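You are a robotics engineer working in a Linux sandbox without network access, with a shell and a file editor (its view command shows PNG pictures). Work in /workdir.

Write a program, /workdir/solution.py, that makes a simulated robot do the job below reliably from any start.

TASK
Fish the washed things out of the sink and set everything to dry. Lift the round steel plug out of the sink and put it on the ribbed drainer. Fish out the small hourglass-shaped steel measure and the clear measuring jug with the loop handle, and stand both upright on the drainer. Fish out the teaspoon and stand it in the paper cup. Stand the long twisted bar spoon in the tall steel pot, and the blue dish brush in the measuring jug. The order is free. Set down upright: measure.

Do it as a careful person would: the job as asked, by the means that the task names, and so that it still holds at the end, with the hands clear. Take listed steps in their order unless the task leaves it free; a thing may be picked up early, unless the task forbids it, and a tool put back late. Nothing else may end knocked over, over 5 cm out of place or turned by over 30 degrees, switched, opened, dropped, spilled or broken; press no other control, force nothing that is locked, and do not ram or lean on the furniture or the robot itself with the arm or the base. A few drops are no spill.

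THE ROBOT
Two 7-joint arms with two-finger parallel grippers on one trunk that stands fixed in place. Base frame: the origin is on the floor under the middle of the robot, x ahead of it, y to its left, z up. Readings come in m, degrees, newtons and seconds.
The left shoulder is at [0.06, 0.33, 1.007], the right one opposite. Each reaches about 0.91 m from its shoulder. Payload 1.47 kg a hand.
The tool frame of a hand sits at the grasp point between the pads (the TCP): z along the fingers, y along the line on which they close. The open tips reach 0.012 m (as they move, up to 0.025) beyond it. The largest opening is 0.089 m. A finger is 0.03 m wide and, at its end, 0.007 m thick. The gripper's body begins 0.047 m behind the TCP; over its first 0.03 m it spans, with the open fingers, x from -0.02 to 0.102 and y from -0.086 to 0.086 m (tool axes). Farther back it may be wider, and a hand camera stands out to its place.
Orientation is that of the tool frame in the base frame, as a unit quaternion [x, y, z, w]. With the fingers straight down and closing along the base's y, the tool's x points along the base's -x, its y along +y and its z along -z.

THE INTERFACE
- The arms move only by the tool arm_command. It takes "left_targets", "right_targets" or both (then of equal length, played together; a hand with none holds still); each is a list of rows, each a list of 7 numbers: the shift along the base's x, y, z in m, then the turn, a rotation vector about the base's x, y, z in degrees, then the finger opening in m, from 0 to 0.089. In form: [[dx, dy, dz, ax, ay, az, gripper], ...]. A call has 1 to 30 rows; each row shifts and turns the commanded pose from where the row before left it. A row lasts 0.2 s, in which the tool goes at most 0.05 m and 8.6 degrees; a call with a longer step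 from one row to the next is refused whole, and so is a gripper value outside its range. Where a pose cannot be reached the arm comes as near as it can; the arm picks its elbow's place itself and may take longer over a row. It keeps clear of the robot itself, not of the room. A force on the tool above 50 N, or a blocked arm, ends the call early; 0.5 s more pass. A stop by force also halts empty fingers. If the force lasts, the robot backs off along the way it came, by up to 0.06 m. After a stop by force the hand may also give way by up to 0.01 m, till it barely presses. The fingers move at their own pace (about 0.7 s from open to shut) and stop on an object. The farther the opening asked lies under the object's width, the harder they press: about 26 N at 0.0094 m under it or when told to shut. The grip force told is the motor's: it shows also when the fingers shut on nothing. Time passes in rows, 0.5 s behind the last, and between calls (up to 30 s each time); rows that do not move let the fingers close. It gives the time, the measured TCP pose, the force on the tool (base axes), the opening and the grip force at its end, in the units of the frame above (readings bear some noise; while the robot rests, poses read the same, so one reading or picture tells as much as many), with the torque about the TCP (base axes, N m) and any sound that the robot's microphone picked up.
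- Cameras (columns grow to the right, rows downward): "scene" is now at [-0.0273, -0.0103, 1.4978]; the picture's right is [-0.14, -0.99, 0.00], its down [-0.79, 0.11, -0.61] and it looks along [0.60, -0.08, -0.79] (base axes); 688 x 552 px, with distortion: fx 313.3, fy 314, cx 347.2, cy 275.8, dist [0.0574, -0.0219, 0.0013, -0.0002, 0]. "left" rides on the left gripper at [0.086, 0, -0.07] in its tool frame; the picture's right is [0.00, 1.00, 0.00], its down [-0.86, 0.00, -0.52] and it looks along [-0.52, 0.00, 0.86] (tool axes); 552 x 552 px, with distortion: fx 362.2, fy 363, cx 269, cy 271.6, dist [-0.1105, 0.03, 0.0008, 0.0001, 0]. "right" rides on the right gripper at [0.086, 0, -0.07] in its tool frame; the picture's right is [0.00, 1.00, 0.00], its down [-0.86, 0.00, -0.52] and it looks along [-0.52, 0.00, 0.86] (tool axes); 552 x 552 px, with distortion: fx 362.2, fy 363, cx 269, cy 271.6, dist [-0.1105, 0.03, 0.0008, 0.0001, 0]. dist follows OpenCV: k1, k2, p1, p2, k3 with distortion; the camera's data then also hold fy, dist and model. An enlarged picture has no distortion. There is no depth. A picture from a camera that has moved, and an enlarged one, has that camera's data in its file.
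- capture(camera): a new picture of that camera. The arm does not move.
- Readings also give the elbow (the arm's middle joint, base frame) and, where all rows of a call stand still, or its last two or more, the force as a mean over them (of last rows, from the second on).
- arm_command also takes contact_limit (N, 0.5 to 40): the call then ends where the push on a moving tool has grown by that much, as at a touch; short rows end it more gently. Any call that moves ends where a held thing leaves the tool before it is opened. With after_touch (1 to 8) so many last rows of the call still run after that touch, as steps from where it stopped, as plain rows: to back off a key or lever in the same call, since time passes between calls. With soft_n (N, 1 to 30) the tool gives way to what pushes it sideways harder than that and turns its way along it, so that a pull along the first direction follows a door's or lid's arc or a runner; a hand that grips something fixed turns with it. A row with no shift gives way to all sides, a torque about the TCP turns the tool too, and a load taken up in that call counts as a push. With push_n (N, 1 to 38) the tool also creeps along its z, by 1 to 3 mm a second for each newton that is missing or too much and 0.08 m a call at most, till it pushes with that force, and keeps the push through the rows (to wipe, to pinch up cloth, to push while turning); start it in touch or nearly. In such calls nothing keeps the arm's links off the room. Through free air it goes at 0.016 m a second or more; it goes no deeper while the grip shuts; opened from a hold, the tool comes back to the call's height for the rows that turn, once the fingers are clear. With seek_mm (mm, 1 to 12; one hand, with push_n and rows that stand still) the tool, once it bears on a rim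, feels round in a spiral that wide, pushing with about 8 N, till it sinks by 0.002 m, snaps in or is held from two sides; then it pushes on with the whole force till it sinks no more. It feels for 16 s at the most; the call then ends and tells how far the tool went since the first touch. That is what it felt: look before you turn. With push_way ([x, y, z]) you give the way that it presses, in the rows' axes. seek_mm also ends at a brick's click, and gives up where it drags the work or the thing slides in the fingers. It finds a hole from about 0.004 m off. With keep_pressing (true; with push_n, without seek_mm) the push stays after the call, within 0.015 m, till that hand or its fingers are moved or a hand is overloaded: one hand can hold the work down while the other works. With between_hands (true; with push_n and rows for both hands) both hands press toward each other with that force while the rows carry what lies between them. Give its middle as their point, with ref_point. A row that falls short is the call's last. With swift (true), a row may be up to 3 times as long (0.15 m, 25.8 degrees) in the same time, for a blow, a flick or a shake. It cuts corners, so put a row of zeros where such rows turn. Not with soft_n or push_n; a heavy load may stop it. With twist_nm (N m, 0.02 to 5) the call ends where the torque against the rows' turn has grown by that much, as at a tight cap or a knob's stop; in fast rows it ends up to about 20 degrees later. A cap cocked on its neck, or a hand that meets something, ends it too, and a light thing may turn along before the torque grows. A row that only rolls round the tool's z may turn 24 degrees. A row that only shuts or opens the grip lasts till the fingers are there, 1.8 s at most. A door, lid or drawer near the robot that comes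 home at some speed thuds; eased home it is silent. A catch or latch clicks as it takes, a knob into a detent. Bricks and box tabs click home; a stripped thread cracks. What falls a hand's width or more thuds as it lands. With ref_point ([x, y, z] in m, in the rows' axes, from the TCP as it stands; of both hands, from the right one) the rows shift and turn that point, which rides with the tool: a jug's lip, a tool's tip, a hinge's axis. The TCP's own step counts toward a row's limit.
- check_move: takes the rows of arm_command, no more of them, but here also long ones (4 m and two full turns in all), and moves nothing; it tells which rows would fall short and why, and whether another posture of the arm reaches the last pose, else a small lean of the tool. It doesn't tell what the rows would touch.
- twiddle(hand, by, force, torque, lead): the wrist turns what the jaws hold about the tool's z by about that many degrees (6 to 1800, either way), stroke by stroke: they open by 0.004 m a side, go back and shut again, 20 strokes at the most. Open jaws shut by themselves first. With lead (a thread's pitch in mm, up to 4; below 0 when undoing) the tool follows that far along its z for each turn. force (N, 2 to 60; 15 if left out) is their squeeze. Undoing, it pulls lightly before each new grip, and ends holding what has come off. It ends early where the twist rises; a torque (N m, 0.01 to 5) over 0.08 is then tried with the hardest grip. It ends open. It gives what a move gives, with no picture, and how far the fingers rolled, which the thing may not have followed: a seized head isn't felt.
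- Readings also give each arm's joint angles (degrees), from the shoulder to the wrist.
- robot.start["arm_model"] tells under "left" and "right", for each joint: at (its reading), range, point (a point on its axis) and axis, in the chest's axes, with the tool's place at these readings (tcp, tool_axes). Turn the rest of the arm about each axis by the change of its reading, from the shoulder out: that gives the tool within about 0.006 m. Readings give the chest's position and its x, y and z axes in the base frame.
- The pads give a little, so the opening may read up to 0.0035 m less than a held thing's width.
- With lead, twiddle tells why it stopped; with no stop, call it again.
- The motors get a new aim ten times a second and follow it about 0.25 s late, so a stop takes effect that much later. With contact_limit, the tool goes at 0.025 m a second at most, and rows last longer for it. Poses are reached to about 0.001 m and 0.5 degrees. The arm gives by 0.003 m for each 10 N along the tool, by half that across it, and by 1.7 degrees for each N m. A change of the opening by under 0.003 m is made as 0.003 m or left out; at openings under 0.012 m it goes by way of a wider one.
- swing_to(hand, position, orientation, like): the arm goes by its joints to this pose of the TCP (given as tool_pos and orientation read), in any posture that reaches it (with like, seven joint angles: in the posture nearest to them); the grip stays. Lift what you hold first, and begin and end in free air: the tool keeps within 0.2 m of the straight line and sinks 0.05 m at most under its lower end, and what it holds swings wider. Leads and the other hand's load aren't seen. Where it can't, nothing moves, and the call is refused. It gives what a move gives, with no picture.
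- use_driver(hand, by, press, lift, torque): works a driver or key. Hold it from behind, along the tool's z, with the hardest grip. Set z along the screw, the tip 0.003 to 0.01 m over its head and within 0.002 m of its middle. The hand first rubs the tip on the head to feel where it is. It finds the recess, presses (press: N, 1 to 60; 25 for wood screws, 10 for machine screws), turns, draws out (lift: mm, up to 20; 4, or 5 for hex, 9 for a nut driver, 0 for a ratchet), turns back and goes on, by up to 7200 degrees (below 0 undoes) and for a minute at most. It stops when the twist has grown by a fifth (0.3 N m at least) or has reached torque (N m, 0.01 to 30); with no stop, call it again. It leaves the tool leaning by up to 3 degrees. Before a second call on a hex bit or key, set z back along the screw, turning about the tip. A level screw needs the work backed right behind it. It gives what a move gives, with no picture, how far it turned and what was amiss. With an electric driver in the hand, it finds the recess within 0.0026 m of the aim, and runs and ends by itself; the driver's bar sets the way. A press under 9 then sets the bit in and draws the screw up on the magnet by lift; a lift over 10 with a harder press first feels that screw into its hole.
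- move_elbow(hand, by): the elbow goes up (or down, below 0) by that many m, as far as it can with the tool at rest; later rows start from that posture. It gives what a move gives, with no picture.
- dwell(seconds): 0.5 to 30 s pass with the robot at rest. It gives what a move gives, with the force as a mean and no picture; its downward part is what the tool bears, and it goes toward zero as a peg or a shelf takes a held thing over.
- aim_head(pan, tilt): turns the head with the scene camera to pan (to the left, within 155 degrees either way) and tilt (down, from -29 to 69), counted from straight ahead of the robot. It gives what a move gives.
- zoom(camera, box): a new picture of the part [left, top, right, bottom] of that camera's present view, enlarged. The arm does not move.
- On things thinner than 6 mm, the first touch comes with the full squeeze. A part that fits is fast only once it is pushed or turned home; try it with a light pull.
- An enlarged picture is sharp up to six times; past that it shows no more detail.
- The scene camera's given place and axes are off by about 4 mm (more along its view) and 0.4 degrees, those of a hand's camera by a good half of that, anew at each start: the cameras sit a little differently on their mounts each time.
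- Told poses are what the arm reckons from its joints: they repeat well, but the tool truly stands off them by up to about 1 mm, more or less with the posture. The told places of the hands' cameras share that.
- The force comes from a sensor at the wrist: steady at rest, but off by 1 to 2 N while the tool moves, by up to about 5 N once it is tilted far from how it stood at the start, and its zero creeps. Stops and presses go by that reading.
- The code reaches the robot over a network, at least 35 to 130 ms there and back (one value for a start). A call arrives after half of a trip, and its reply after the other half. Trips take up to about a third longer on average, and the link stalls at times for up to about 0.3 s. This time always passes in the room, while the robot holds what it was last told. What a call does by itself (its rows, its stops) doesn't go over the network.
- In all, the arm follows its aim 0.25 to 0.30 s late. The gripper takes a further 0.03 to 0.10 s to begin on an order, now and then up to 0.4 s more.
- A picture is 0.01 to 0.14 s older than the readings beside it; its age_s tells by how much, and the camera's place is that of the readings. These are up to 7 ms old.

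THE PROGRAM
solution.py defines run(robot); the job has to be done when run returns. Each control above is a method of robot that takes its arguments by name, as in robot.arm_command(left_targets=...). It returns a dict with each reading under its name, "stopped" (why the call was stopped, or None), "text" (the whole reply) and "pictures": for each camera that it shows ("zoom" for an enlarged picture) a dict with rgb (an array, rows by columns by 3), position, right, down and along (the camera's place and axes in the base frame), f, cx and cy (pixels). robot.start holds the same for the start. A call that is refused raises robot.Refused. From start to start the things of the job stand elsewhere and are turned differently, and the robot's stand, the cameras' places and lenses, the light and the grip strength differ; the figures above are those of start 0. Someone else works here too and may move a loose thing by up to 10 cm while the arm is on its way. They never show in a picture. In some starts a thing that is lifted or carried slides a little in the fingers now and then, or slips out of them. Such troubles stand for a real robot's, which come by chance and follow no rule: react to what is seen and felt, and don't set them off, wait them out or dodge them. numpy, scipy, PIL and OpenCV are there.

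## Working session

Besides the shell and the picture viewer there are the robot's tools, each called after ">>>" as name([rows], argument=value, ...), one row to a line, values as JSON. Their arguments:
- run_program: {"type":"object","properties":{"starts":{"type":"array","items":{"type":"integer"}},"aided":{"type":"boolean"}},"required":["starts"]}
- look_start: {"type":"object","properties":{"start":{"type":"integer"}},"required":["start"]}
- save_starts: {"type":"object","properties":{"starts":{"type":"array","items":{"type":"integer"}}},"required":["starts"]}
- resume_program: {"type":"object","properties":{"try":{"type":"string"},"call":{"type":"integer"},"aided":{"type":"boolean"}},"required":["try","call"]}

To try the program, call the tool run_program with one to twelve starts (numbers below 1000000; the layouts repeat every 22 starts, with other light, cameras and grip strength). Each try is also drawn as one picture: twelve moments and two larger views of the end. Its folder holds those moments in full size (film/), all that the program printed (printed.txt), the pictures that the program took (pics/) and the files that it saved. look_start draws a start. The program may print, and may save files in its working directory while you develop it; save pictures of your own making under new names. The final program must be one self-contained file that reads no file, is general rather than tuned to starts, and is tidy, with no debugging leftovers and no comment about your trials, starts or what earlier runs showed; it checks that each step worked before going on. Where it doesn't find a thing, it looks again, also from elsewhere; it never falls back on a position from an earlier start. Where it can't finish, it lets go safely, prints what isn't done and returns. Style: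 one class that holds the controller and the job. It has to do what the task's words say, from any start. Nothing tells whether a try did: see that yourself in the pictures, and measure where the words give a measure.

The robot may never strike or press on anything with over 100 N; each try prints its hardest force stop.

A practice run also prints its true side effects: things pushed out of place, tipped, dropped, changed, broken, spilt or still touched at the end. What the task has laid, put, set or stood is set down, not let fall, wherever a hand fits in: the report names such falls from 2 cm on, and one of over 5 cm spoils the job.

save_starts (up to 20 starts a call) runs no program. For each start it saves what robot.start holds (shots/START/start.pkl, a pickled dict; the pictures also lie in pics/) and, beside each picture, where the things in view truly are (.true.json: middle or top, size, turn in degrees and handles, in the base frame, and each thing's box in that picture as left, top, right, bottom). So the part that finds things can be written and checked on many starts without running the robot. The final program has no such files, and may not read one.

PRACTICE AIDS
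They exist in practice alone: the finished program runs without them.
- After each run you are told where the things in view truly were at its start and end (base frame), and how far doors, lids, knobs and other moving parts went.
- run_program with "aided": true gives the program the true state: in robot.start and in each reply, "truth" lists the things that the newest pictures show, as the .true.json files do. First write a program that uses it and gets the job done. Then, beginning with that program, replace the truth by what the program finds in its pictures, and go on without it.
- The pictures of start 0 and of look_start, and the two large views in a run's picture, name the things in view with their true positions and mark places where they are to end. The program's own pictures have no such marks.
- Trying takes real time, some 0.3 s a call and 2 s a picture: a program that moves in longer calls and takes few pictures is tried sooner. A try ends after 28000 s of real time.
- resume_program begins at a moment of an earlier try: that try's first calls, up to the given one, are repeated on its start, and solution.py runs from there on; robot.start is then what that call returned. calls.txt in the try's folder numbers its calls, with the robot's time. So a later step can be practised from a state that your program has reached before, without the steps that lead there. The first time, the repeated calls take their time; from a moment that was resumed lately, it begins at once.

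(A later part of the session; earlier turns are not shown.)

```bash
cd /workdir; cat src/d_edges.py src/d_models.py src/f_look.py src/j_job.py
```

```text
def strand(points, radii=0.0, count=None, weight=1.0):
    """Edge samples along a line through points: place, direction, offset and weight.

    With radii the line is the axis of a round body, and the samples lie on both sides of its outline.
    """
    table = np.column_stack([np.array(points, float), np.broadcast_to(radii, len(points))])
    run = np.concatenate([[0], np.cumsum(norm(np.diff(table[:, :3], axis=0)))])
    count = count or len(points) - 1
    knots = np.column_stack([np.interp(np.linspace(0, run[-1], count + 1), run, column) for column in table.T])
    middle = (knots[1:] + knots[:-1]) / 2
    sides = [np.column_stack([middle[:, :3], unit(np.diff(knots[:, :3], axis=0)), side * middle[:, 3], np.full(count, weight)])
             for side in ((1, -1) if np.any(radii) else (1,))]
    return np.vstack(sides)


def hoop(middle, radius, count, weight=1.0, straight=(0, 0)):
    """Edge samples round a level ellipse, which straight sides draw out into a rounded box."""
    angle = np.radians(np.arange(1, 364, 2))
    way = np.column_stack([np.cos(angle), np.sin(angle)])
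    points = np.column_stack([way * radius + np.sign(way) * straight, 0 * angle]) + middle
    return strand(points[:181], 0, count, weight)


def edge_field(rgb, shrink):
    """Edges of a picture as doubled-angle vectors whose length hardly depends on the contrast."""
    picture = cv2.resize(rgb, None, fx=1 / shrink, fy=1 / shrink, interpolation=cv2.INTER_AREA).astype(np.float32)
    detail = cv2.GaussianBlur(picture, (0, 0), 0.7) - cv2.GaussianBlur(picture, (0, 0), 5)
    gx, gy = cv2.Scharr(detail, -1, 1, 0) / 32, cv2.Scharr(detail, -1, 0, 1) / 32
    tensor = cv2.GaussianBlur(np.dstack([(gx * gx - gy * gy).mean(2), (2 * gx * gy).mean(2), (gx * gx + gy * gy).mean(2)]),
                              (0, 0), 0.8)
    energy = tensor[..., 2]
    level = 0.5 * energy + 0.5 * cv2.GaussianBlur(energy, (0, 0), 2.5) + PAR['eps'] * np.median(energy) + PAR['floor']
    return tensor[..., :2] / level[..., None]


def project(view, points):
    local = (points - view.pose[:3, 3]) @ view.pose[:3, :3]
    return local[..., :2] / np.maximum(local[..., 2:], 0.01) * view.f + view.centre


def blurred_edges(view, distance, play):
    """The view's edges, spread by a play (m) at a distance, with a layer for what is in sight; and their scale."""
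    pixel = distance / view.f
    shrink = 2 ** int(np.clip(np.log2(PAR['res'] / pixel) + 0.5, 0, 2))
    spread = round(2 * np.log2(max(play / pixel / shrink, 0.7)))
    if (shrink, spread) not in view.fields:
        if shrink not in view.fields:
            view.fields[shrink] = edge_field(view.rgb, shrink)
        edges, sigma = view.fields[shrink], 2 ** (spread / 2)
        seen = cv2.resize(view.seen, edges.shape[1::-1], interpolation=cv2.INTER_AREA)[..., None]
        edges = edges * seen
        edges = cv2.GaussianBlur(edges, (0, 0), sigma) - PAR['sur'] * cv2.GaussianBlur(edges, (0, 0), 2 * sigma + 4)
        view.fields[shrink, spread] = np.dstack([edges * np.hypot(1, sigma / 2), seen]).astype(np.float32)
    return view.fields[shrink, spread], shrink


def edge_support(view, edges, poses, play):
    """How well the view shows each edge sample of a model at each pose, and how well it could."""
    local = (np.linalg.inv(view.pose) @ poses).astype(np.float32)
    edges = edges.astype(np.float32)
    place, way = carry(local, edges[:, :3]), edges[:, 3:6] @ local[:, :3, :3].transpose(0, 2, 1)
    across = np.cross(way, unit(place))
    square = norm(across)
    place += across * (edges[:, 6] / np.maximum(square, 1e-3))[..., None]
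    depth = np.maximum(place[..., 2], 0.01)
    u, v = place[..., 0] / depth, place[..., 1] / depth
    field, shrink = blurred_edges(view, np.median(depth[:, ::4]), play)
    du, dv = way[..., 0] - u * way[..., 2], way[..., 1] - v * way[..., 2]
    columns, rows = (((w * view.f + c + 0.5) / shrink - 0.5).astype(np.float32) for w, c in zip((u, v), view.centre))
    found = cv2.remap(field, columns, rows, cv2.INTER_LINEAR)
    weight = edges[:, 7] * square
    along = (found[..., 0] * (dv * dv - du * du) - found[..., 1] * 2 * du * dv) / (du * du + dv * dv + 1e-9)
    return along * weight, found[..., 2] * weight


PAR = dict(eps=4.0, floor=0.1, res=0.0006, sur=0.8)


def climb(score, count, step, rounds=30):
    """The parameters near zero at which a function of many parameter rows is highest."""
    probes = np.vstack([np.zeros(count), step * np.eye(count), -step * np.eye(count)])

    def loss(x):
        values = score(x + probes).astype(float)
        return -values[0], (values[count + 1:] - values[1:count + 1]) / (2 * step)

    return minimize(loss, np.zeros(count), jac=True, method='L-BFGS-B', options={'maxfun': rounds, 'maxls': 5}).x


def nudge(rows):
    """Poses for rows of a shift and a rotation vector."""
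    return frame(turn(rows[..., 3:]), rows[..., :3])


def jug_rim():
    angle = np.radians(np.arange(0, 361, 5))
    radius = 0.0565 + 0.013 * np.exp(-((angle - np.pi) / 0.36) ** 2)
    return np.column_stack([radius * np.cos(angle), radius * np.sin(angle), 0 * angle + 0.145])


EDGES = {
    'plug': [hoop((0, 0, 0.008), 0.0335, 24), hoop((0, 0, 0.019), 0.009, 10)],
    'measure': [hoop((0, 0, 0.088), 0.0213, 20), hoop((0, 0, 0.001), 0.0185, 12, 0.5),
                strand([(0, 0, 0), (0, 0, 0.036), (0, 0, 0.088)], (0.0185, 0.009, 0.0213), 7)],
    'jug': [strand(jug_rim(), 0, 32), hoop((0, 0, 0.002), 0.048, 20), strand([(0, 0, 0), (0, 0, 0.145)], (0.048, 0.0565), 6),
            strand([(0.06, 0, 0.124), (0.088, 0, 0.124), (0.094, 0, 0.11), (0.088, 0, 0.035)], 0.008, 8)],
    'cup': [hoop((0, 0, 0.111), 0.0435, 28), strand([(0, 0, 0), (0, 0, 0.105)], (0.03, 0.0415), 6)],
    'pot': [hoop((0, 0, 0.13), 0.0405, 28), strand([(0, 0, 0), (0, 0, 0.13)], 0.041, 6)],
    'teaspoon': [hoop((0.047, 0, 0.011), (0.022, 0.0135), 18),
                 strand([(-0.066, 0, 0.0015), (-0.04, 0, 0.004), (0.022, 0, 0.012)], (0.0045, 0.004, 0.002), 10)],
    'bar spoon': [hoop((0.127, 0, 0.005), (0.019, 0.012), 18), hoop((-0.135, 0, 0.0035), 0.0085, 10),
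                  strand([(-0.125, 0, 0.0035), (0.105, 0, 0.0035)], 0.0025, 14)],
    'brush': [hoop((0.101, 0, 0.03), 0.021, 14),
              strand([(-0.118, 0, 0.007), (-0.06, 0, 0.012), (0.03, 0, 0.033), (0.08, 0, 0.032)], (0.009, 0.0115, 0.008, 0.009), 16)],
}

    # ----------------------------------------------------------------- looking

    def blocked(self, eye, points, balls):
        """Whether the balls hide each of the points from an eye."""
        places, radii = balls
        rays = points - eye
        along = np.clip((rays @ (places - eye).T) / (rays * rays).sum(1)[:, None], 0, 1)
        return (norm(eye + along[..., None] * rays[:, None] - places) < radii).any(1)

    def vantage(self, target, distance, way, hands=HANDS, unlike=()):
        """Takes a free hand to where its camera sees the target from about that distance and way."""
        lean, bearing, roll, share = grid((0, 14, 28), range(0, 360, 60), range(0, 360, 45), (1, 0.8))
        keep = (lean > 0) | (bearing == 0)
        lean, bearing, roll, share = lean[keep], bearing[keep], roll[keep], share[keep]
        base = Rotation.align_vectors([-unit(np.array(way, float))], [Z])[0].as_matrix()
        sight = base @ about(Z, bearing) @ about(Y, lean) @ about(Z, roll - bearing)
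        eyes = target - (distance * share)[:, None] * sight[:, :, 2]
        axes = sight @ about(X, np.array(-7.0)) @ CAMERA_AXES.T
        goals = frame(axes, eyes - axes @ CAMERA_PLACE)
        rays = eyes[:, None] + (target - eyes)[:, None] * np.linspace(0, 0.85, 12)[:, None]
        price = (lean / 20) ** 2 + 4 * (1 - share) + 150 * np.maximum(0.03 - self.room_distance(rays)[:, :9].min(1), 0)
        for name, pose in self.things.items():
            if norm((pose[:3, 3] - target)[:2]) > 0.03:
                price += 3 * (cone_distance((rays - pose[:3, 3]) @ pose[:3, :3], SHAPES[name]).min(1) < 0.02)
        for eye in unlike:
            price += 4 * np.maximum(1 - norm(unit(eyes - target) - unit(eye - target)) / 0.35, 0)
        options = []
        for hand in hands:
            q, index = self.postures(hand, goals)
            if self.load[hand] or not len(q):
                continue
            other = self.other(hand)
            room = self.clearance(hand, q, OPEN, alone=not self.load[other])
            cost = price[index] + self.strain(q) + 0.25 * norm(q - self.joints(hand)) + 40 * np.maximum(0.06 - room, 0)
            if self.load[other]:
                places, radii = self.robot_balls(other, self.joints(other))
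                count = len(ARM_BALLS) + len(BODY_BALLS)
                cost += 5 * self.blocked(target, eyes[index], (places[0, :count], radii[:count] + 0.01))
            options += [(cost[i], hand, q[i]) for i in np.argsort(cost + 100 * (room < 0.03))[:3] if room[i] >= 0.03]
        for _, hand, q in sorted(options, key=lambda option: option[0]):
            try:
                if not self.load[self.other(hand)]:
                    self.park(self.other(hand))
                if self.opening[hand] < OPEN:
                    self.set_fingers(hand, OPEN)
                self.swing(hand, q)
                return hand
            except Setback as setback:
                print('looking from elsewhere:', setback)
        return None

    # ---------------------------------------------------------------- handling

    def feel_down(self, hand, goal, beyond):
        """Goes to just over a pose, then down till it touches, at most so far beyond; tells if it touched."""
        if self.glide(hand, shifted(goal, 0.006 * Z), step=0.005, touch=5):
            return True
        return self.glide(hand, shifted(goal, -beyond * Z), step=0.001, touch=3)
```

```bash
cd /workdir; cat src/e_motion.py
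```

```text
class Setback(Exception):
    """A step did not go as planned."""


class SinkJob:
    """The controller of the robot and the job that it does."""

    def __init__(self, robot):
        self.robot = robot
        self.state = robot.start
        self.random = np.random.default_rng(1)
        self.arms = {hand: self.arm_model(hand) for hand in HANDS}
        self.opening = {hand: OPEN for hand in HANDS}
        self.load = {hand: None for hand in HANDS}
        self.sink = None
        self.things = {}
        self.done = {'cup', 'pot'}
        self.laid_aside = Counter()

    # ---------------------------------------------------------------- readings

    def call(self, control, **arguments):
        try:
            reply = getattr(self.robot, control)(**arguments)
        except self.robot.Refused as refusal:
            raise Setback(f'{control} was refused: {refusal}') from refusal
        self.state = {**self.state, **reply}
        return reply

    def joints(self, hand):
        return np.radians(self.state[hand + '_joint angles'])

    def tool(self, hand):
        return frame(Rotation.from_quat(self.state[hand + '_orientation']).as_matrix(), self.state[hand + '_tool_pos'])

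    def width(self, hand):
        return self.state[hand + '_grip_width']

    # -------------------------------------------------------------- kinematics

    def arm_model(self, hand):
        """Joint axes, tool pose and covering balls of an arm with all joints at zero."""
        told = self.state['arm_model'][hand]
        chest = frame(np.transpose(self.state['chest axes']), self.state['chest position'])
        arm = {'point': carry(chest, np.array(told['point'])), 'axis': unit(np.array(told['axis']) @ chest[:3, :3].T)}
        links = self.link_poses(arm, -np.radians([told['at']]))[0]
        axes = Rotation.from_matrix(np.transpose(told['tool_axes'])).as_matrix()
        arm = {'point': carry(links, arm['point'])[range(7), range(7)],
               'axis': np.einsum('jab,jb->ja', links[:, :3, :3], arm['axis']),
               'tool': links[6] @ chest @ frame(axes, told['tcp']), 'range': np.radians(told['range']).T}
        arm['side'] = np.sign(arm['axis'][0, 2])
        arm['balls'] = arm['point'][0] + ARM_BALLS[:, 1:4] * (1, arm['side'], 1)
        return arm

    @staticmethod
    def link_poses(arm, q):
        cross = np.cross(np.eye(3), arm['axis'][:, None])
        axes = np.eye(3) + np.sin(q)[..., None, None] * cross + (1 - np.cos(q))[..., None, None] * (cross @ cross)
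        links = frame(axes, arm['point'] - np.einsum('njab,jb->nja', axes, arm['point']))
        for j in range(1, 7):
            links[:, j] = links[:, j - 1] @ links[:, j]
        return links

    def tool_at(self, hand, q):
        return self.link_poses(self.arms[hand], np.atleast_2d(q))[:, 6] @ self.arms[hand]['tool']

    def solve(self, hand, goals, q, rounds, ease=np.ones(7)):
        """Damped least-squares steps from postures q towards tool poses; gives postures and whether they do."""
        arm, scale = self.arms[hand], np.array([1, 1, 1, 0.3, 0.3, 0.3])
        low, high = arm['range']
        for step in range(rounds + 1):
            links = self.link_poses(arm, q)
            tools = links[:, 6] @ arm['tool']
            miss = np.concatenate(gap(tools, goals), 1) * scale
            if step == rounds:
                break
            axes = np.einsum('njab,jb->nja', links[:, :, :3, :3], arm['axis'])
            points = np.einsum('njab,jb->nja', links[:, :, :3, :3], arm['point']) + links[:, :, :3, 3]
            rates = np.concatenate([np.cross(axes, tools[:, None, :3, 3] - points), axes], 2) * scale * ease[:, None]
            normal = rates.transpose(0, 2, 1) @ rates + (2e-5 + 0.05 * norm(miss) ** 2)[:, None, None] * np.eye(6)
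            change = (rates @ np.linalg.solve(normal, miss[..., None]))[..., 0] * ease
            q = q + change * np.minimum(1, 0.6 / np.maximum(np.abs(change).max(1, keepdims=True), 1e-9))
            q[:, 1::2] = np.clip(q[:, 1::2], low[1::2], high[1::2])
            q[:, ::2] = (q[:, ::2] + np.pi) % (2 * np.pi) - np.pi
        within = np.all((q > low + 0.2) & (q < high - 0.2), 1) & (q[:, 3] > 0.4)
        return q, within & (norm(miss) < 0.001)

    def wrists(self, hand, tools):
        """About where the wrist stands from the shoulder at these tool poses."""
        return tools[:, :3, 3] - 0.247 * tools[:, :3, 2] - self.arms[hand]['point'][0]

    def postures(self, hand, goals):
        """Postures that reach the tool poses, elbow up or to a side, with the index of the pose for each."""
        arm, wrist = self.arms[hand], self.wrists(hand, goals)
        index, elbow = grid(np.flatnonzero(norm(wrist) < 0.72), (0, -0.7, 0.7))
        bearing = arm['side'] * np.arctan2(wrist[index, 1], wrist[index, 0])
        q = np.tile(np.radians([0, 15, 0, 85, 0, 60, 0.0]), (len(index), 1))
        q[:, 0], q[:, 2] = bearing - elbow, elbow
        if not len(index):
            return q, index
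        q, good = self.solve(hand, goals[index], q, 16, np.array([1, 1, 0.3, 1, 1, 1, 1]))
        good &= np.abs(q[:, 0]) < 1.9
        return q[good], index[good]

    @staticmethod
    def strain(q):
        """How awkward postures are: twisted, stretched or near the ends of the joints."""
        beyond = np.maximum(np.abs(np.degrees(q) - (0, 0, 0, 92, 0, 70, 0)) - (70, 70, 45, 48, 80, 60, 125), 0)
        return ((beyond / (40, 30, 60, 20, 60, 40, 30)) ** 2).sum(1) + 0.1 * q[:, 2] ** 2 + 0.05 * q[:, 4] ** 2

    # --------------------------------------------------------------- clearance

    def room_distance(self, points):
        """Distance from points to the sink unit, the wall, the taps and whatever stands beside the unit."""
        if self.sink is None:
            return np.minimum(corner(0.16 - points[..., 0], points[..., 2] - 1.06), 0.72 - points[..., 0])
        p = (points - self.sink[:3, 3]) @ self.sink[:3, :3]
        x, y, z = p[..., 0], p[..., 1], p[..., 2]
        slope = 0.02 * np.clip(z - FLOOR, 0, DECK - FLOOR)
        in_basin = np.maximum(slope - outside_box(p[..., :2] - BASIN_MIDDLE, BASIN_HALF, 0.05), 0)
        on_drainer = np.maximum(0.006 - outside_box(p[..., :2], DRAINER_HALF, 0.02), 0)
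        deck = corner(np.where(x < FRONT, FRONT - x, in_basin + on_drainer - 1e-3), z - DECK)
        deck = np.where((in_basin + on_drainer > 0) | (x < FRONT), deck, z - DECK)
        ground = np.where(x < FRONT, np.inf, z - np.where(in_basin > 0, FLOOR, DRAINER))
        beside = corner(np.maximum(0.62 - np.abs(y + 0.25), FRONT + 0.1 - x), z - 1.2)
        counter = corner(np.maximum(y + 0.81, FRONT - 0.1 - x), z - 0.94)
        return np.minimum.reduce([deck, ground, beside, counter, BACK - x, cone_distance(p, TAPS)])

    def robot_balls(self, hand, q, opening=None, load=None):
        """Balls of the arm, the gripper's body, the fingers and a load, in this order."""
        arm = self.arms[hand]
        links = self.link_poses(arm, np.atleast_2d(q))
        own = links[:, ARM_BALLS[:, 0].astype(int)]
        places = np.einsum('nmab,mb->nma', own[..., :3, :3], arm['balls']) + own[..., :3, 3]
        tools = links[:, 6] @ arm['tool']
        riding = np.vstack([BODY_BALLS, finger_balls(self.opening[hand] if opening is None else opening)])
        places, radii = [places, carry(tools, riding[:, :3])], [ARM_BALLS[:, 4], riding[:, 3]]
        if load:
            places.append(carry(tools @ load[1], BALLS[load[0]][:, :3]))
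            radii.append(BALLS[load[0]][:, 3])
        return np.concatenate(places, 1), np.concatenate(radii)

    def clearance(self, hand, q, opening=None, load=None, near=None, alone=False):
        """The least gap to anything in each posture.

        With near (a thing's name, or True) the working end, which is the load or else the
        fingers, may touch that thing and the ground. With alone, the other arm is left out.
        """
        places, radii = self.robot_balls(hand, q, opening, load)
        body, fingers = len(ARM_BALLS), len(ARM_BALLS) + len(BODY_BALLS)
        free_end = len(radii) - len(BALLS[load[0]]) if load else fingers
        raised = places.copy()
        if near:
            raised[:, fingers:, 2] += 0.03
        least = (self.room_distance(raised[:, 6:]) - radii[6:]).min(1)
        for name, pose in self.things.items():
            if not load or name != load[0]:
                reach = slice(4, free_end if name == near else None)
                local = (places[:, reach] - pose[:3, 3]) @ pose[:3, :3]
                distance = cone_distance(local, SHAPES[name])
                if name in HOLLOWS:
                    distance = np.maximum(distance, -cone_distance(local, HOLLOWS[name]))
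                least = np.minimum(least, (distance - radii[reach]).min(1))
        selves = [ball_gaps(places[:, body:], radii[body:], places[:, :16], radii[:16]) + 0.01,
                  ball_gaps(places[:, 18:body], radii[18:body], places[:, :8], radii[:8]),
                  ball_gaps(places[:, 6:], radii[6:], HEAD_BALLS[:, :3], HEAD_BALLS[:, 3])]
        other = self.other(hand)
        other_places, other_radii = self.robot_balls(other, PARKED if alone else self.joints(other),
                                                     load=self.load[other])
        selves.append(ball_gaps(places[:, 6:], radii[6:], other_places, other_radii) - 0.02)
        return np.minimum.reduce([least] + selves)

    @staticmethod
    def other(hand):
        return HANDS[1 - HANDS.index(hand)]

    def along_line(self, hand, q, goals, **how):
        """Follows straight tool paths from postures q; gives the end postures and the least gap on each."""
        start = self.tool_at(hand, q)
        shift, spin = gap(start, goals)
        steps = 1 + int(max(norm(shift).max() / 0.025, norm(spin).max() / 0.12))
        least = np.full(len(q), np.inf)
        for t in np.arange(1, steps + 1) / steps:
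            before = q
            q, good = self.solve(hand, frame(turn(spin * t) @ start[:, :3, :3], start[:, :3, 3] + shift * t), q, 3)
            good &= np.abs(q - before).max(1) < 0.35
            least = np.minimum(least, np.where(good, self.clearance(hand, q, **how), -1))
        return q, least

    # ------------------------------------------------------------------ motion

    def route(self, hand, start, goal, margin):
        """Postures that lead from start to goal with the margin kept: two random trees, then short cuts."""
        load = self.load[hand]
        ends = np.array([start, goal])
        at_ends = self.clearance(hand, ends, load=load) - 0.002
        lever = np.array([0.7, 0.7, 0.5, 0.6, 0.3, 0.35, 0.2])

        def free_part(a, b):
            q = a + (b - a) * np.linspace(0, 1, 2 + int(np.abs(b - a) @ lever / 0.025))[1:, None]
            need = np.minimum(margin, (at_ends + 0.08 * norm((q[:, None] - ends) * lever)).min(1))
            return q[np.cumprod(self.clearance(hand, q, load=load) >= need).astype(bool)], len(q)

        def free(a, b):
            part, whole = free_part(a, b)
            return len(part) == whole

        def grow(tree, target):
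            parent = np.argmin(norm((np.array([node for node, _ in tree]) - target) * lever))
            part, whole = free_part(tree[parent][0], target)
            if len(part) == whole or len(part) > 2:
                tree.append((part[-1 if len(part) == whole else -2], parent))
            return len(part) == whole

        def branch(tree):
            nodes, index = [], len(tree) - 1
            while index is not None:
                nodes.append(tree[index][0])
                index = tree[index][1]
            return nodes

        if free(start, goal):
            return [goal]
        trees = [(start, None)], [(goal, None)]
        low, high = self.arms[hand]['range']
        for count in range(400):
            target = start + (goal - start) * self.random.random() + self.random.normal(0, 0.25 + count / 600, 7)
            target[[1, 3]] -= 0.2 * self.random.random(2)
            target = np.clip(target, np.maximum(low + 0.25, (-2, -2, -2, 0.4, -3, -3, -3)), high - 0.25)
            grow(trees[count % 2], target)
            if grow(trees[1 - count % 2], trees[count % 2][-1][0]):
                break
        else:
            return None
        path = branch(trees[0])[::-1] + branch(trees[1])[1:]
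        for _ in range(3):
            path = [q for a, b in zip(path, path[1:]) for q in np.linspace(a, b, 4, endpoint=False)] + [goal]
            kept = [0]
            while kept[-1] < len(path) - 1:
                kept.append(next((j for j in range(len(path) - 1, kept[-1] + 1, -1) if free(path[kept[-1]], path[j])),
                                 kept[-1] + 1))
            path = [path[j] for j in kept]
        return path[1:]

    def swing(self, hand, goal):
        """Takes the arm through free air to a posture."""
        path = next(filter(None, (self.route(hand, self.joints(hand), goal, margin)
                                  for margin in (0.045, 0.028, 0.015))), None)
        if path is None:
            raise Setback(f'no free way for the {hand} arm')
        while path:
            if self.swing_leg(hand, path[0]):
                path.pop(0)

    def swing_leg(self, hand, goal):
        """Swings as far towards a posture as the tool's way stays nearly straight; tells if it is there."""
        start = self.joints(hand)
        for parts in (1, 2, 3, 5, 8):
            q = np.linspace(start, start + (goal - start) / parts, 12)
            tools = self.tool_at(hand, q)
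            way = tools[:, :3, 3]
            winding = norm(way - np.linspace(way[0], way[-1], 12)).max() > 0.08
            sinking = way[:, 2].min() < min(way[0, 2], way[-1, 2]) - 0.025
            whirling = self.load[hand] and np.abs(q[-1] - start).max() > 1.35
            if parts < 8 and (winding or sinking or whirling):
                continue
            try:
                reply = self.robot.swing_to(hand=hand, position=way[-1].tolist(), like=np.degrees(q[-1]).tolist(),
                                            orientation=Rotation.from_matrix(tools[-1, :3, :3]).as_quat().tolist())
            except self.robot.Refused:
                continue
            self.state = {**self.state, **reply}
            if reply['stopped']:
                raise Setback(f"the {hand} arm stopped: {reply['stopped']}")
            return parts == 1
        raise Setback(f'the {hand} arm will not swing there')

    def glide(self, hand, goal, step=0.025, touch=None):
        """Moves the tool straight to a pose; with touch (newtons) it stops at a contact and tells so."""
        shift, spin = gap(self.tool(hand), goal)
        count = 1 + int(max(norm(shift) / step, norm(spin) / 0.08))
        row = [*map(float, shift / count), *map(float, np.degrees(spin) / count), self.opening[hand]]
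        for first in range(0, count, 30):
            rows = {hand + '_targets': [row] * min(30, count - first)}
            reply = self.call('arm_command', **rows, **({'contact_limit': touch} if touch else {}))
            if reply['stopped']:
                if touch and 'as much as was asked' in reply['stopped']:
                    return True
                raise Setback(f"the {hand} arm stopped: {reply['stopped']}")
        return False

    def set_fingers(self, hand, opening):
        self.opening[hand] = float(opening)
        self.call('arm_command', **{hand + '_targets': [[0, 0, 0, 0, 0, 0, self.opening[hand]]] * 2})

    def park(self, hand):
        if norm(self.tool(hand)[:3, 3] - self.tool_at(hand, PARKED)[0, :3, 3]) > 0.02:
            self.swing(hand, PARKED)
```

```bash
cd /workdir; cat src/h_plan.py
```

```text
    # ---------------------------------------------------------------- planning

    def ground(self, place):
        """Height of the surface under a place."""
        local = (place - self.sink[:3, 3]) @ self.sink[:3, :3]
        return FLOOR if outside_box(local[:2] - BASIN_MIDDLE, BASIN_HALF, 0.05) < 0.01 else DRAINER

    @staticmethod
    def low_grips(axes, spots, level, width):
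        """Tool poses that put the lowest corner of the shut fingers on a level, with the pads round the spots."""
        reach = finger_reach(width)
        corners = np.array([(x, y, reach - 0.002) for x in (-0.013, 0.013) for y in np.array([-1, 1]) * (width / 2 + 0.005)])
        side = -0.011 * np.clip(axes[:, 2, 0] / 0.06, -1, 1)
        places = spots - axes[:, :, 0] * side[:, None] - axes[:, :, 2] * (reach - 0.004)
        places[:, 2] = level + 0.002 - (corners @ axes[:, 2].T).min(0)
        return frame(axes, places)

    def grips(self, name, pose, any_way=False):
        """Tool poses that grip a thing, and what speaks against each."""
        down, place = np.diag([1.0, -1, -1]), pose[:3, 3]
        if name in HOLDER:
            along = (-0.03, -0.012, 0.005) if any_way and name == 'teaspoon' else HANDLES[name]
            rolls = (0, -12, 12, -24, 24, -34, 34) if any_way else (0, -10, 10)
            tilts = (-30, -15, -4, 15, 30) if any_way else (-18, -4, 15, 30, 42, 52)
            x, tilt, roll, flip = grid(along, tilts, rolls, (0, 180))
            heading = about(Z, np.degrees(np.arctan2(pose[1, 0], pose[0, 0])))
            axes = heading @ about(X, roll) @ about(Y, -tilt) @ down @ about(Z, flip)
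            spots = carry(pose, np.stack([x, 0 * x, 0 * x + SHAPES[name][0][0][2]], 1))
            level = self.ground(place) + (0.002 if name == 'brush' else 0)
            price = (roll / 12) ** 2 + (np.abs(tilt) / 45 if any_way else ((tilt - 25) / 55) ** 2)
            return self.low_grips(axes, spots, level, GRIP_WIDTH[name]), price + 20 * np.abs(x - along[0])
        if name == 'jug':
            round_rim, tilt, flip = grid([a * s for a in (45, 65, 90, 110, 130) for s in (-1, 1)],
                                         (0, -20, 20, -35, 35), (0, 180))
            at_rim = pose @ frame(about(Z, round_rim)) @ frame(about(Z, np.array(-90.0)), (0.056, 0, 0.145))
            grips = at_rim @ frame(about(X, np.array(-3.6)) @ about(Y, tilt) @ down @ about(Z, flip)) @ frame(place=(0, 0, 0.002))
            return grips, (tilt / 35) ** 2 + 0.3 * ((np.abs(round_rim) - 80) / 45) ** 2
        heading, tilt, back = grid(range(0, 360, 30), (0, -15, 15, -30, 30, -42, 42),
                                   (0.002,) if name == 'plug' else (0.002, 0.011))
        axes = about(Z, heading) @ about(Y, tilt) @ down
        if name == 'plug':
            return self.low_grips(axes, np.tile(place, (len(axes), 1)), place[2] + 0.012, 0.018), (tilt / 25) ** 2
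        return frame(axes, place + 0.088 * Z - back[:, None] * axes[:, :, 2]), (tilt / 35) ** 2 + 60 * (back - 0.002)

    @staticmethod
    def tightness(room):
        return 1.5 * (np.maximum(0.03 - room, 0) / 0.02) ** 2 + np.where(room < 0.001, np.inf, 1000 * np.maximum(0.005 - room, 0))

    def picks(self, name, hand, grips, price):
        """Ways for a hand to come to the grips, best first: cost, posture before the approach, and which grip."""
        opening = APPROACH_OPENING[name]
        q, index = self.postures(hand, grips)
        if not len(q):
            return []
        room = self.clearance(hand, q, opening, near=name, alone=True)
        cost = price[index] + self.strain(q)
        best = cheapest(cost + self.tightness(room), 80)
        if not len(best):
            return []
        q, index, room, cost = q[best], index[best], room[best], cost[best]
        there = grips[index]
        before, on_way = self.along_line(hand, q, shifted(there, -0.09 * there[:, :3, 2]), opening=opening,
                                         near=name, alone=True)
        _, on_lift = self.along_line(hand, q, shifted(there, 0.05 * Z), opening=GRIP_WIDTH[name], near=name, alone=True)
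        waiting = self.clearance(hand, before, opening, alone=True)
        cost += self.tightness(np.minimum.reduce([room, on_way, on_lift, waiting])) + 0.5 * self.strain(before)
        return [(cost[i], before[i], index[i]) for i in cheapest(cost)]

    def free_spots(self, name, attitude, level):
        """Poses for a thing on free parts of the drainer or the basin's floor, and what speaks against each."""
        middle, half = (BASIN_MIDDLE, BASIN_HALF) if level == FLOOR else (np.zeros(2), DRAINER_HALF)
        x, y, heading = grid(np.arange(-0.2, 0.21, 0.025), np.arange(-0.175, 0.18, 0.025), range(0, 360, 30))
        poses = frame(about(Z, heading), np.stack([x + middle[0], y + middle[1], 0 * x + level], 1)) @ attitude
        balls = BALLS[name]
        places = carry(poses, balls[:, :3])[..., :2]
        inside = (-outside_box(places - middle, half, 0.03) - balls[:, 3]).min(1)
        inside = np.minimum(inside, (norm(places - DRAIN) - balls[:, 3]).min(1) - 0.025)
        price = np.where(inside < 0.025, np.inf, 20 * np.maximum(0.05 - inside, 0))
        for other, pose in self.things.items():
            if other != name and self.ground(pose[:3, 3]) == level:
                theirs = carry(np.linalg.inv(self.sink) @ pose, BALLS[other][:, :3])
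                apart = ball_gaps(places, balls[:, 3], theirs[:, :2], BALLS[other][:, 3])
                pending = other not in self.done or (other in HOLLOWS and CONTENT[other] not in self.done)
                price += np.where(apart < 0.025, np.inf, (np.maximum((0.13 if pending else 0.09) - apart, 0) / 0.06) ** 2)
        return self.sink @ poses[np.isfinite(price)], price[np.isfinite(price)]

    def leaning_places(self, name):
        """Poses for a long thing in its holder, foot to one side and shaft near the rim on the other."""
        holder = HOLDER[name]
        (_, _, bottom), _, narrow, _ = HOLLOWS[holder][0]
        (_, _, top), wide = SHAPES[holder][0][1], SHAPES[holder][0][3] - 0.003
        balls = BALLS[name]
        bearing, spin, play, short = grid(range(0, 360, 30), range(0, 360, 45), (0.007, 0.013, 0.019),
                                          (0, 0.008) if name == 'teaspoon' else (0,))
        lean = np.full(len(spin), 20.0)
        for _ in range(4):
            axes = about(Y, 90 + lean) @ about(X, spin)
            places = balls[:, :3] @ axes.transpose(0, 2, 1)
            rise = bottom + short - (places[..., 2] - balls[:, 3]).min(1)
            height = places[..., 2] + rise[:, None]
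            foot, at_rim = height < 0.05, np.exp(-((height - top) / 0.02) ** 2)
            middle = (places[..., 1] * foot).sum(1) / foot.sum(1)
            radius = narrow + (wide - narrow) * height / top - play[:, None] - balls[:, 3]
            chord = np.sqrt(np.maximum(radius ** 2 - (places[..., 1] - middle[:, None]) ** 2, 0))
            shift = np.where(foot, -chord - places[..., 0], -1).max(1)
            spare = ((chord - places[..., 0] - shift[:, None]) * at_rim).sum(1) / at_rim.sum(1)
            lean = lean + np.degrees(spare / top) * 0.8
        poses = frame(about(Z, bearing), self.things[holder][:3, 3]) @ frame(axes, np.stack([shift, -middle, rise], 1))
        return poses, 50 * (play - 0.007) + 50 * short

    def destinations(self, name):
        """Where a thing may end: poses, their price, the shift to over each, and what it may touch there."""
        if name not in HOLDER:
            poses, price = self.free_spots(name, frame(), DRAINER)
            return poses, price, np.tile(0.06 * Z, (len(poses), 1)), True
        (poses, price), holder = self.leaning_places(name), HOLDER[name]
        foot = carry(poses, BALLS[name][np.argmax(BALLS[name][:, 0]), None, :3])[:, 0]
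        rise = (self.things[holder][:3, 3] - foot) * (0.7, 0.7, 0) + (SHAPES[holder][0][1][2] + 0.03) * Z
        return poses, price, rise, holder

    def stopovers(self, name):
        """Like destinations, for laying a thing down where a better grip can take it on; the price includes that."""
        pose = self.things[name]
        attitude = frame(pose[:3, :3], (0, 0, pose[2, 3] - self.ground(pose[:3, 3])))
        poses, price = (np.concatenate(parts) for parts in
                        zip(*(self.free_spots(name, attitude, level) for level in (DRAINER, FLOOR))))
        best = cheapest(price + 2 * self.random.random(len(price)), 500)
        poses, price, onward = poses[best], price[best], np.full(len(best), np.inf)
        grips, flaws = self.grips(name, pose)
        destinations = self.destinations(name)
        del self.things[name]
        for hand, i in product(HANDS, cheapest(flaws + 0.3 * self.random.random(len(flaws)), 10)):
            grip = np.linalg.inv(pose) @ grips[i]
            for putting, *_ in self.puts(name, hand, grip, destinations)[:1]:
                for cost, _, spot in self.picks(name, hand, poses @ grip, price):
                    onward[spot] = min(onward[spot], cost + flaws[i] + putting)
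        self.things[name] = pose
        return poses, onward, np.tile(0.06 * Z, (len(poses), 1)), True

    def puts(self, name, hand, grip, places):
        """Ways to put a gripped thing on one of the places, best first.

        Each gives its cost, the posture over the place, and the thing's pose there and at the place.
        """
        (poses, price, rise, near), load, width = places, (name, np.linalg.inv(grip)), GRIP_WIDTH[name]
        tools = poses @ grip
        stretch = np.maximum(np.abs(norm(self.wrists(hand, tools)) - 0.48) - 0.14, 0)
        likely = cheapest(price + (stretch / 0.05) ** 2 + 0.5 * self.random.random(len(price)), 300)
        q, index = self.postures(hand, tools[likely])
        if not len(q):
            return []
        index = likely[index]
        room = self.clearance(hand, q, width + 0.012, load, near, alone=True)
        cost = price[index] + self.strain(q)
        best = cheapest(cost + self.tightness(room), 40)
        if not len(best):
            return []
        q, index, room, cost = q[best], index[best], room[best], cost[best]
        there = tools[index]
        above, on_way = self.along_line(hand, q, shifted(there, rise[index]), opening=width, load=load, near=near, alone=True)
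        _, leaving = self.along_line(hand, q, self.way_out(name, there), opening=width + 0.016, near=name, alone=True)
        waiting = self.clearance(hand, above, width, load, alone=True)
        cost += self.tightness(np.minimum.reduce([room, on_way, leaving, waiting + 0.005])) + 0.5 * self.strain(above)
        return [(cost[i], above[i], shifted(poses[index[i]], rise[index[i]]), poses[index[i]]) for i in cheapest(cost)]

    @staticmethod
    def way_out(name, tools):
        return shifted(tools, -0.07 * tools[..., :3, 2] + (0.015 if name in HOLDER else 0) * Z)

    def plan(self, name, final):
        """The cheapest way to move a thing to a destination, or else to a stopover."""
        places = self.destinations(name) if final else self.stopovers(name)
        grips, price = self.grips(name, self.things[name], not final)
        best = Move(np.inf, name, final, None, None, None, places)
        for hand in HANDS:
            tried = []
            for cost, before, index in self.picks(name, hand, grips, price + (0 if final else 3)):
                grip = np.linalg.inv(self.things[name]) @ grips[index]
                if cost >= best.cost or len(tried) == 10:
                    break
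                if all(norm(gap(grip, other)[1]) > 0.15 for other in tried):
                    tried.append(grip)
                    for putting, *_ in self.puts(name, hand, grip, places)[:1]:
                        if cost + putting < best.cost:
                            best = Move(cost + putting, name, final, hand, before, grip, places)
        return best

    def next_move(self, names):
        """The first easy move among the things, or else the cheapest of all."""
        moves = []
        for final in (True, False):
            for name in names:
                if final or (moves[names.index(name)].cost > 7 and self.laid_aside[name] < 2):
                    moves.append(self.plan(name, final))
                    if moves[-1].cost < (5 if final else 9):
                        return moves[-1]
        return min(moves, key=lambda move: move.cost)
```

```bash
cd /workdir; cat e7.py dev_common.py e9.py
```

```text
def project(pic,P):
    v=np.asarray(P,float)-pic['position']; z=np.maximum(v@pic['along'],0.01)
    x=v@pic['right']/z; y=v@pic['down']/z
    k1,k2,p1,p2,k3=pic['dist']; r2=np.minimum(x*x+y*y,2); g=1+k1*r2+k2*r2*r2
    return np.stack([pic['cx']+pic['f']*x*g,pic['cy']+pic['fy']*y*g],-1)
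class Dev(SinkJob):
    def setup(self):
        self.T={}; self.n=0; self.cams={}; self.index=[]; self.t0=time.time()
        for c,p in self.robot.start['pictures'].items(): self.note(c,p)
        truth_poses(self.robot.start['truth'],self.T); self.last={k[4:]:v for k,v in self.T.items() if k.startswith('raw ')}
    def note(self,c,p):
        p={k:v for k,v in p.items() if k!='rgb'}|{'size':p['rgb'].shape[1::-1]}
        if c in HANDS: p['mount']=np.linalg.inv(self.tool(c))@frame(np.transpose([p['right'],p['down'],p['along']]),p['position'])
        self.cams[c]=p
    def cam(self,c):
        p=self.cams[c]
        if c in HANDS:
            M=self.tool(c)@p['mount']; p=p|dict(right=M[:3,0],down=M[:3,1],along=M[:3,2],position=M[:3,3])
        return p
    def shot(self,tag,c,box=None):
        r=self.call('capture',camera=c) if box is None else self.call('zoom',camera=c,box=box)
        p=r['pictures'][c if box is None else 'zoom']
        if box is None: self.note(c,p)
        N=truth_poses(r['truth'],{}); self.T.update(N)
        for k,t in N.items():
            if k.startswith('raw '):
                n=k[4:]; o=self.last.get(n); self.last[n]=t
                held=[h for h in HANDS if self.load[h] and self.load[h][0]==n]
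                if o and not held and n!=self.busy and (norm(np.subtract(o['centre'],t['centre']))>0.004 or abs(o['tilt']-t['tilt'])>8):
                    print('!! MOVED',n,'seen at',tag,self.state['time_s'],o['centre'],o['yaw'],o['tilt'],'->',t['centre'],t['yaw'],t['tilt'],'tools',[self.tool(h)[:3,3] for h in HANDS])
        d={k:v for k,v in p.items() if k!='rgb'}
        cv2.imwrite(f'd{self.n:03d}.png',p['rgb'][...,::-1])
        self.index.append(dict(n=self.n,tag=tag,cam=c,zoom=box is not None,pic=d,state={k:v for k,v in self.state.items() if k not in('pictures','text','truth')},T=dict(self.T),seen=[k[4:] for k in N if k.startswith('raw ')],things=dict(self.things),load=dict(self.load),opening=dict(self.opening),done=set(self.done)))
        self.n+=1; pickle.dump(self.index,open('index.pkl','wb'))
        return N
    def zoom_on(self,tag,c,points,least=92):
        p=self.cam(c); uv=project(p,points); size=np.array(p['size']); lo,hi=uv.min(0),uv.max(0)
        half=np.minimum(np.maximum(((hi-lo)/size).max(),least/552),1)*size/2; mid=np.clip((lo+hi)/2,half,size-half)
        if half[0]>0.4*size[0]: return self.shot(tag,c)
        return self.shot(tag,c,[int(v) for v in (*(mid-half),*(mid+half))])
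    def around(self,name,pose,pad):
        P=carry(pose,BALLS[name][:,:3]); return np.vstack([P+pad*s*a for s in(-1,1) for a in np.eye(3)])
    def survey(self,tag):
        D=self.sink[:3,3]
        for region,mid,ways,dist in (('basin',D+[*BASIN_MIDDLE,FLOOR],[(-0.15,0.3,1),(0.05,-0.3,1)],0.47),('drainer',D+[0,0,DRAINER],[(-0.3,-0.3,1),(-0.3,0.3,1)],0.47)):
            if tag=='end' and region=='basin': continue
            for k,way in enumerate(ways):
                h=self.vantage(mid,dist,way)
                if not h: print('no vantage',region,k); continue
                self.shot(f'{tag} {region} {k}',h)
                for sx in (-1,1):
                    for sy in (-1,1):
                        self.zoom_on(f'{tag} {region} {k} tile',h,np.array([mid+[sx*a,sy*b,0] for a in(-0.01,0.24) for b in (-0.01,0.24)]))
        for h in HANDS: self.park(h)
        self.head_views(tag)
    def head_views(self,tag):
        D=self.sink[:3,3]
        self.shot(tag+' head','scene')
        for region,mid in (('basin',D+[*BASIN_MIDDLE,FLOOR]),('drainer',D+[0,0,DRAINER])):
            self.zoom_on(f'{tag} head {region}','scene',np.array([mid+[a,b,c] for a in(-0.24,0.24) for b in (-0.24,0.24) for c in (0,0.13)]))
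    def sync(self,skip=()):
        for n in SHAPES:
            if n in self.T and n not in skip and not(n in HOLDER and n in self.done): self.things[n]=self.T[n]
    def tell(self,tag,name,hand):
        P=self.tool(hand)@self.load[hand][1] if self.load[hand] else self.things[name]; t=self.last[name]
        c=P[:3,3]+P[:3,:3]@{'jug':[0.015,0,0.0725],'measure':[0,0,0.044],'plug':[0,0,0.0135],'teaspoon':[0,0,0.007],'bar spoon':[0,0,0.0035],'brush':[0,0,0.0195]}[name]
        e=(np.array(t['centre'])-c)@self.tool(hand)[:3,:3]
        print('!! ' if norm(e)>0.006 else '   ',tag,name,'err(tool mm)',np.round(e*1000),'tilt',t['tilt'],'exp %.0f'%np.degrees(np.arccos(np.clip(P[2,2],-1,1))),'z',t['foot_top_z'],'w',self.width(hand),'t',self.state['time_s'])
    def do(self,m):
        name,hand=m.name,m.hand; other=self.other(hand)
        self.park(other)
        self.set_fingers(hand,APPROACH_OPENING[name]); self.swing(hand,m.before)
        old=self.things[name]
        for tag,back in (('pre',0.035),('close',None)):
            self.shot(f'{tag} {name}',hand)
            if tag=='pre': self.zoom_on(f'{tag} {name} zoom',hand,self.around(name,old,0.015)); self.zoom_on(f'{tag} {name} head','scene',self.around(name,old,0.1))
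            self.sync()
            if norm(gap(old,self.things[name])[0])>0.012:
                self.glide(hand,shifted(self.tool(hand),0.04*Z)); raise Setback('moved')
            goal=self.things[name]@m.grip
            if back: self.glide(hand,shifted(goal,-back*goal[:3,2]),step=0.015)
        self.busy=name
        free=self.state[hand+'_ft_force'][2]
        t=self.feel_down(hand,goal,0.004) if name in('teaspoon','bar spoon') else self.glide(hand,goal,step=0.005,touch=5)
        print('    touch',t,np.round((self.tool(hand)-goal)[:3,3]*1000,1),self.state[hand+'_ft_force'],free)
        self.set_fingers(hand,0)
        print('    width',self.width(hand),self.state[hand+'_grasp_force'],self.state[hand+'_ft_force'])
        self.load[hand]=name,np.linalg.inv(self.tool(hand))@self.things[name]
        self.glide(hand,shifted(self.tool(hand),0.05*Z),step=0.01)
        self.shot(f'lifted {name}',hand); self.tell('lifted',name,hand)
        grip=np.linalg.inv(self.load[hand][1]); places=m.places
        for k in range(3):
            options=self.puts(name,hand,grip,places)
            if not options: raise Setback('no place')
            _,above,hover,pose=options[0]
            self.swing(hand,above)
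            pts=np.vstack([self.around(name,hover,0.02),self.around(name,pose,0.05)])
            self.shot(f'above {name} own',hand); self.zoom_on(f'above {name} head','scene',pts); self.tell('above',name,hand)
            side=self.tool(hand)[:3,1]*[1,1,0]; mid=pts.mean(0); side=unit(side)*np.sign(side@(self.arms[other]['point'][0]-mid))
            h=self.vantage(mid,0.45,side+0.8*Z,[other])
            if h: self.zoom_on(f'above {name} other',h,pts); self.tell('above2',name,hand); self.park(h)
            else: print('    no second view')
            was=dict(self.things); self.sync([name])
            if all(norm(gap(was[n],self.things[n])[0])<0.004 for n in was): break
            places=self.destinations(name) if m.final else places
        goal=pose@grip
        t=self.glide(hand,shifted(goal,0.2*(hover-pose)[:3,3]),step=0.01,touch=5) or self.feel_down(hand,goal,0.002 if name=='teaspoon' and m.final else 0.008)
        print('    put touch',t,np.round((self.tool(hand)-goal)[:3,3]*1000,1),self.state[hand+'_ft_force'])
        self.zoom_on(f'down {name} head','scene',self.around(name,pose,0.04)); self.tell('down',name,hand)
        self.things[name]=self.tool(hand)@self.load[hand][1]; self.load[hand]=None
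        self.set_fingers(hand,min(OPEN,GRIP_WIDTH[name]+0.018))
        self.glide(hand,self.way_out(name,self.tool(hand)),step=0.01)
        self.shot(f'out {name} own',hand); self.zoom_on(f'out {name} head','scene',self.around(name,pose,0.04)); self.tell('out',name,hand)
        if m.final: self.done.add(name)
        else: self.laid_aside[name]+=1
        self.busy=None; self.sync()
def run(robot):
    np.set_printoptions(precision=3,suppress=True,linewidth=200)
    j=Dev(robot); j.busy=None; j.setup()
    for h in HANDS: j.park(h)
    j.shot('first','scene')
    if 'sink' not in j.T: j.T['sink']=frame(np.eye(3),[0.631,0.32,0]); print('sink assumed')
    j.sink=j.T['sink']; j.sync(); j.survey('survey'); j.sink=j.T['sink']; j.sync()
    for k in range(12):
        names=[n for n in ORDER if n not in j.done and (n not in HOLDER or HOLDER[n] in j.done)]
        if not names: break
        m=j.next_move(names); print('==',m.name,m.hand,m.final,round(m.cost,1),'t',j.state['time_s'],'real',round(time.time()-j.t0))
        if not np.isfinite(m.cost): break
        try: j.do(m)
        except Setback as e:
            print('!! SETBACK',m.name,e,'t',j.state['time_s'],j.tool(m.hand)[:3,3],'w',j.width(m.hand),j.state.get('sound'),j.state['text'][-300:] if 'moved' not in str(e) else '')
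            if 'moved' in str(e): continue
            if j.load[m.hand] and 'left the tool' not in str(e): break
            j.load[m.hand]=None; j.call('dwell',seconds=1.0); j.shot('lost '+m.name,m.hand); j.shot('lost '+m.name,'scene'); print('   now',j.last[m.name]); j.busy=None; j.sync()
            try:
                j.set_fingers(m.hand,0.05); j.survey('again'); j.sync(); print('   now',j.last[m.name])
            except Setback as e: print('!!',e); break
            if j.last[m.name]['tilt']>20 and m.name not in HOLDER: j.done.add(m.name)
    try: j.survey('end')
    except Setback as e: print('!!',e)
    print('end',j.state['time_s'],'real',round(time.time()-j.t0))
    for n in HOLDER: print('   ',n,j.last[n]['centre'],j.last[n]['tilt'],j.last[n]['foot_top_z'],j.last[HOLDER[n]]['centre'])

import pickle, time
NAMES={'plug':'plug','spirit measure':'measure','measuring jug':'jug','paper cup':'cup','steel pot':'pot','teaspoon':'teaspoon','bar spoon':'bar spoon','dish brush':'brush'}
def truth_poses(truth,out):
    for t in truth or []:
        if t['name']=='steel sink drainer': out['sink']=frame(np.eye(3),[t['top'][0],t['top'][1],0])
        if t['name']=='paper cup' and 'top' in t and 'cup' not in out: out['cup']=frame(np.eye(3),[*t['top'][:2],DRAINER])
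        if t['name']=='spoon pot' and 'pot' not in out: out['pot']=frame(np.eye(3),[*t['top'][:2],DRAINER])
        if t['name'] in NAMES and 'centre' in t:
            n=NAMES[t['name']]; R=about(Z,np.array(t['yaw'])); p=np.array([*t['centre'][:2],t['foot_top_z'][0]])
            if n=='jug': p=p-0.015*R[:,0]
            if n=='brush' and abs(p[2]-DRAINER)<0.005: p[2]=DRAINER
            out[n]=frame(R,p); out['raw '+n]=t
    return out
def resumed(robot,s):
    st=pickle.load(open(f'/workdir/shots/{s}/start.pkl','rb'))
    robot.start={**st,**robot.start}
    np.set_printoptions(precision=4,suppress=True,linewidth=160)
    j=SinkJob(robot)
    for h in HANDS: j.opening[h]=min(OPEN,round(j.width(h),3))
    return j
def run(robot):
    j=resumed(robot,18); I=pickle.load(open('/workdir/runs/011_start18/index.pkl','rb')); d=I[78]
    j.sink=d['T']['sink']; j.things=d['things']; j.done=d['done']; np.set_printoptions(precision=3)
    j.park('left'); h='right'; j.set_fingers(h,0); P=j.things['teaspoon']
    def see():
        T=truth_poses(j.call('capture',camera=h)['truth'],{}); t=T.get('raw teaspoon'); print('   true',t and (t['centre'],t['yaw'],t['tilt']),j.state[h+'_ft_force'])
        return T.get('teaspoon')
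    for k,(way,push,tl) in enumerate([((0,-0.05,0),3,30),((0.04,-0.03,0),2,30),((-0.03,0.04,0),4,42)]):
        heading,tilt=grid(range(0,360,15),(-tl,tl)); axes=about(Z,heading)@about(Y,tilt)@np.diag([1.0,-1,-1])
        spot=carry(P,np.array([[0.047,0,0]]))[0]
        g=j.low_grips(axes,np.tile(spot,(len(axes),1)),FLOOR+0.004,0.0)
        APPROACH_OPENING['teaspoon']=0
        o=j.picks('teaspoon',h,g,np.zeros(len(g))); c,before,i=o[0]; print(c,heading[i],tilt[i])
        j.swing(h,before); j.glide(h,shifted(g[i],0.018*Z),step=0.02)
        t=j.glide(h,shifted(g[i],-0.006*Z),step=0.002,touch=2); print('touch',t,(j.tool(h)-g[i])[:3,3]); see()
        r=j.call('arm_command',right_targets=[[0,0,0,0,0,0,0]]*2+[[*(np.array(way)/10),0,0,0,0]]*10,push_n=push,push_way=[0,0,-1]); print(r['stopped'],(j.tool(h)-g[i])[:3,3]); see()
        j.glide(h,shifted(j.tool(h),0.04*Z)); P2=see(); P=P if P2 is None else P2; j.things['teaspoon']=P
```

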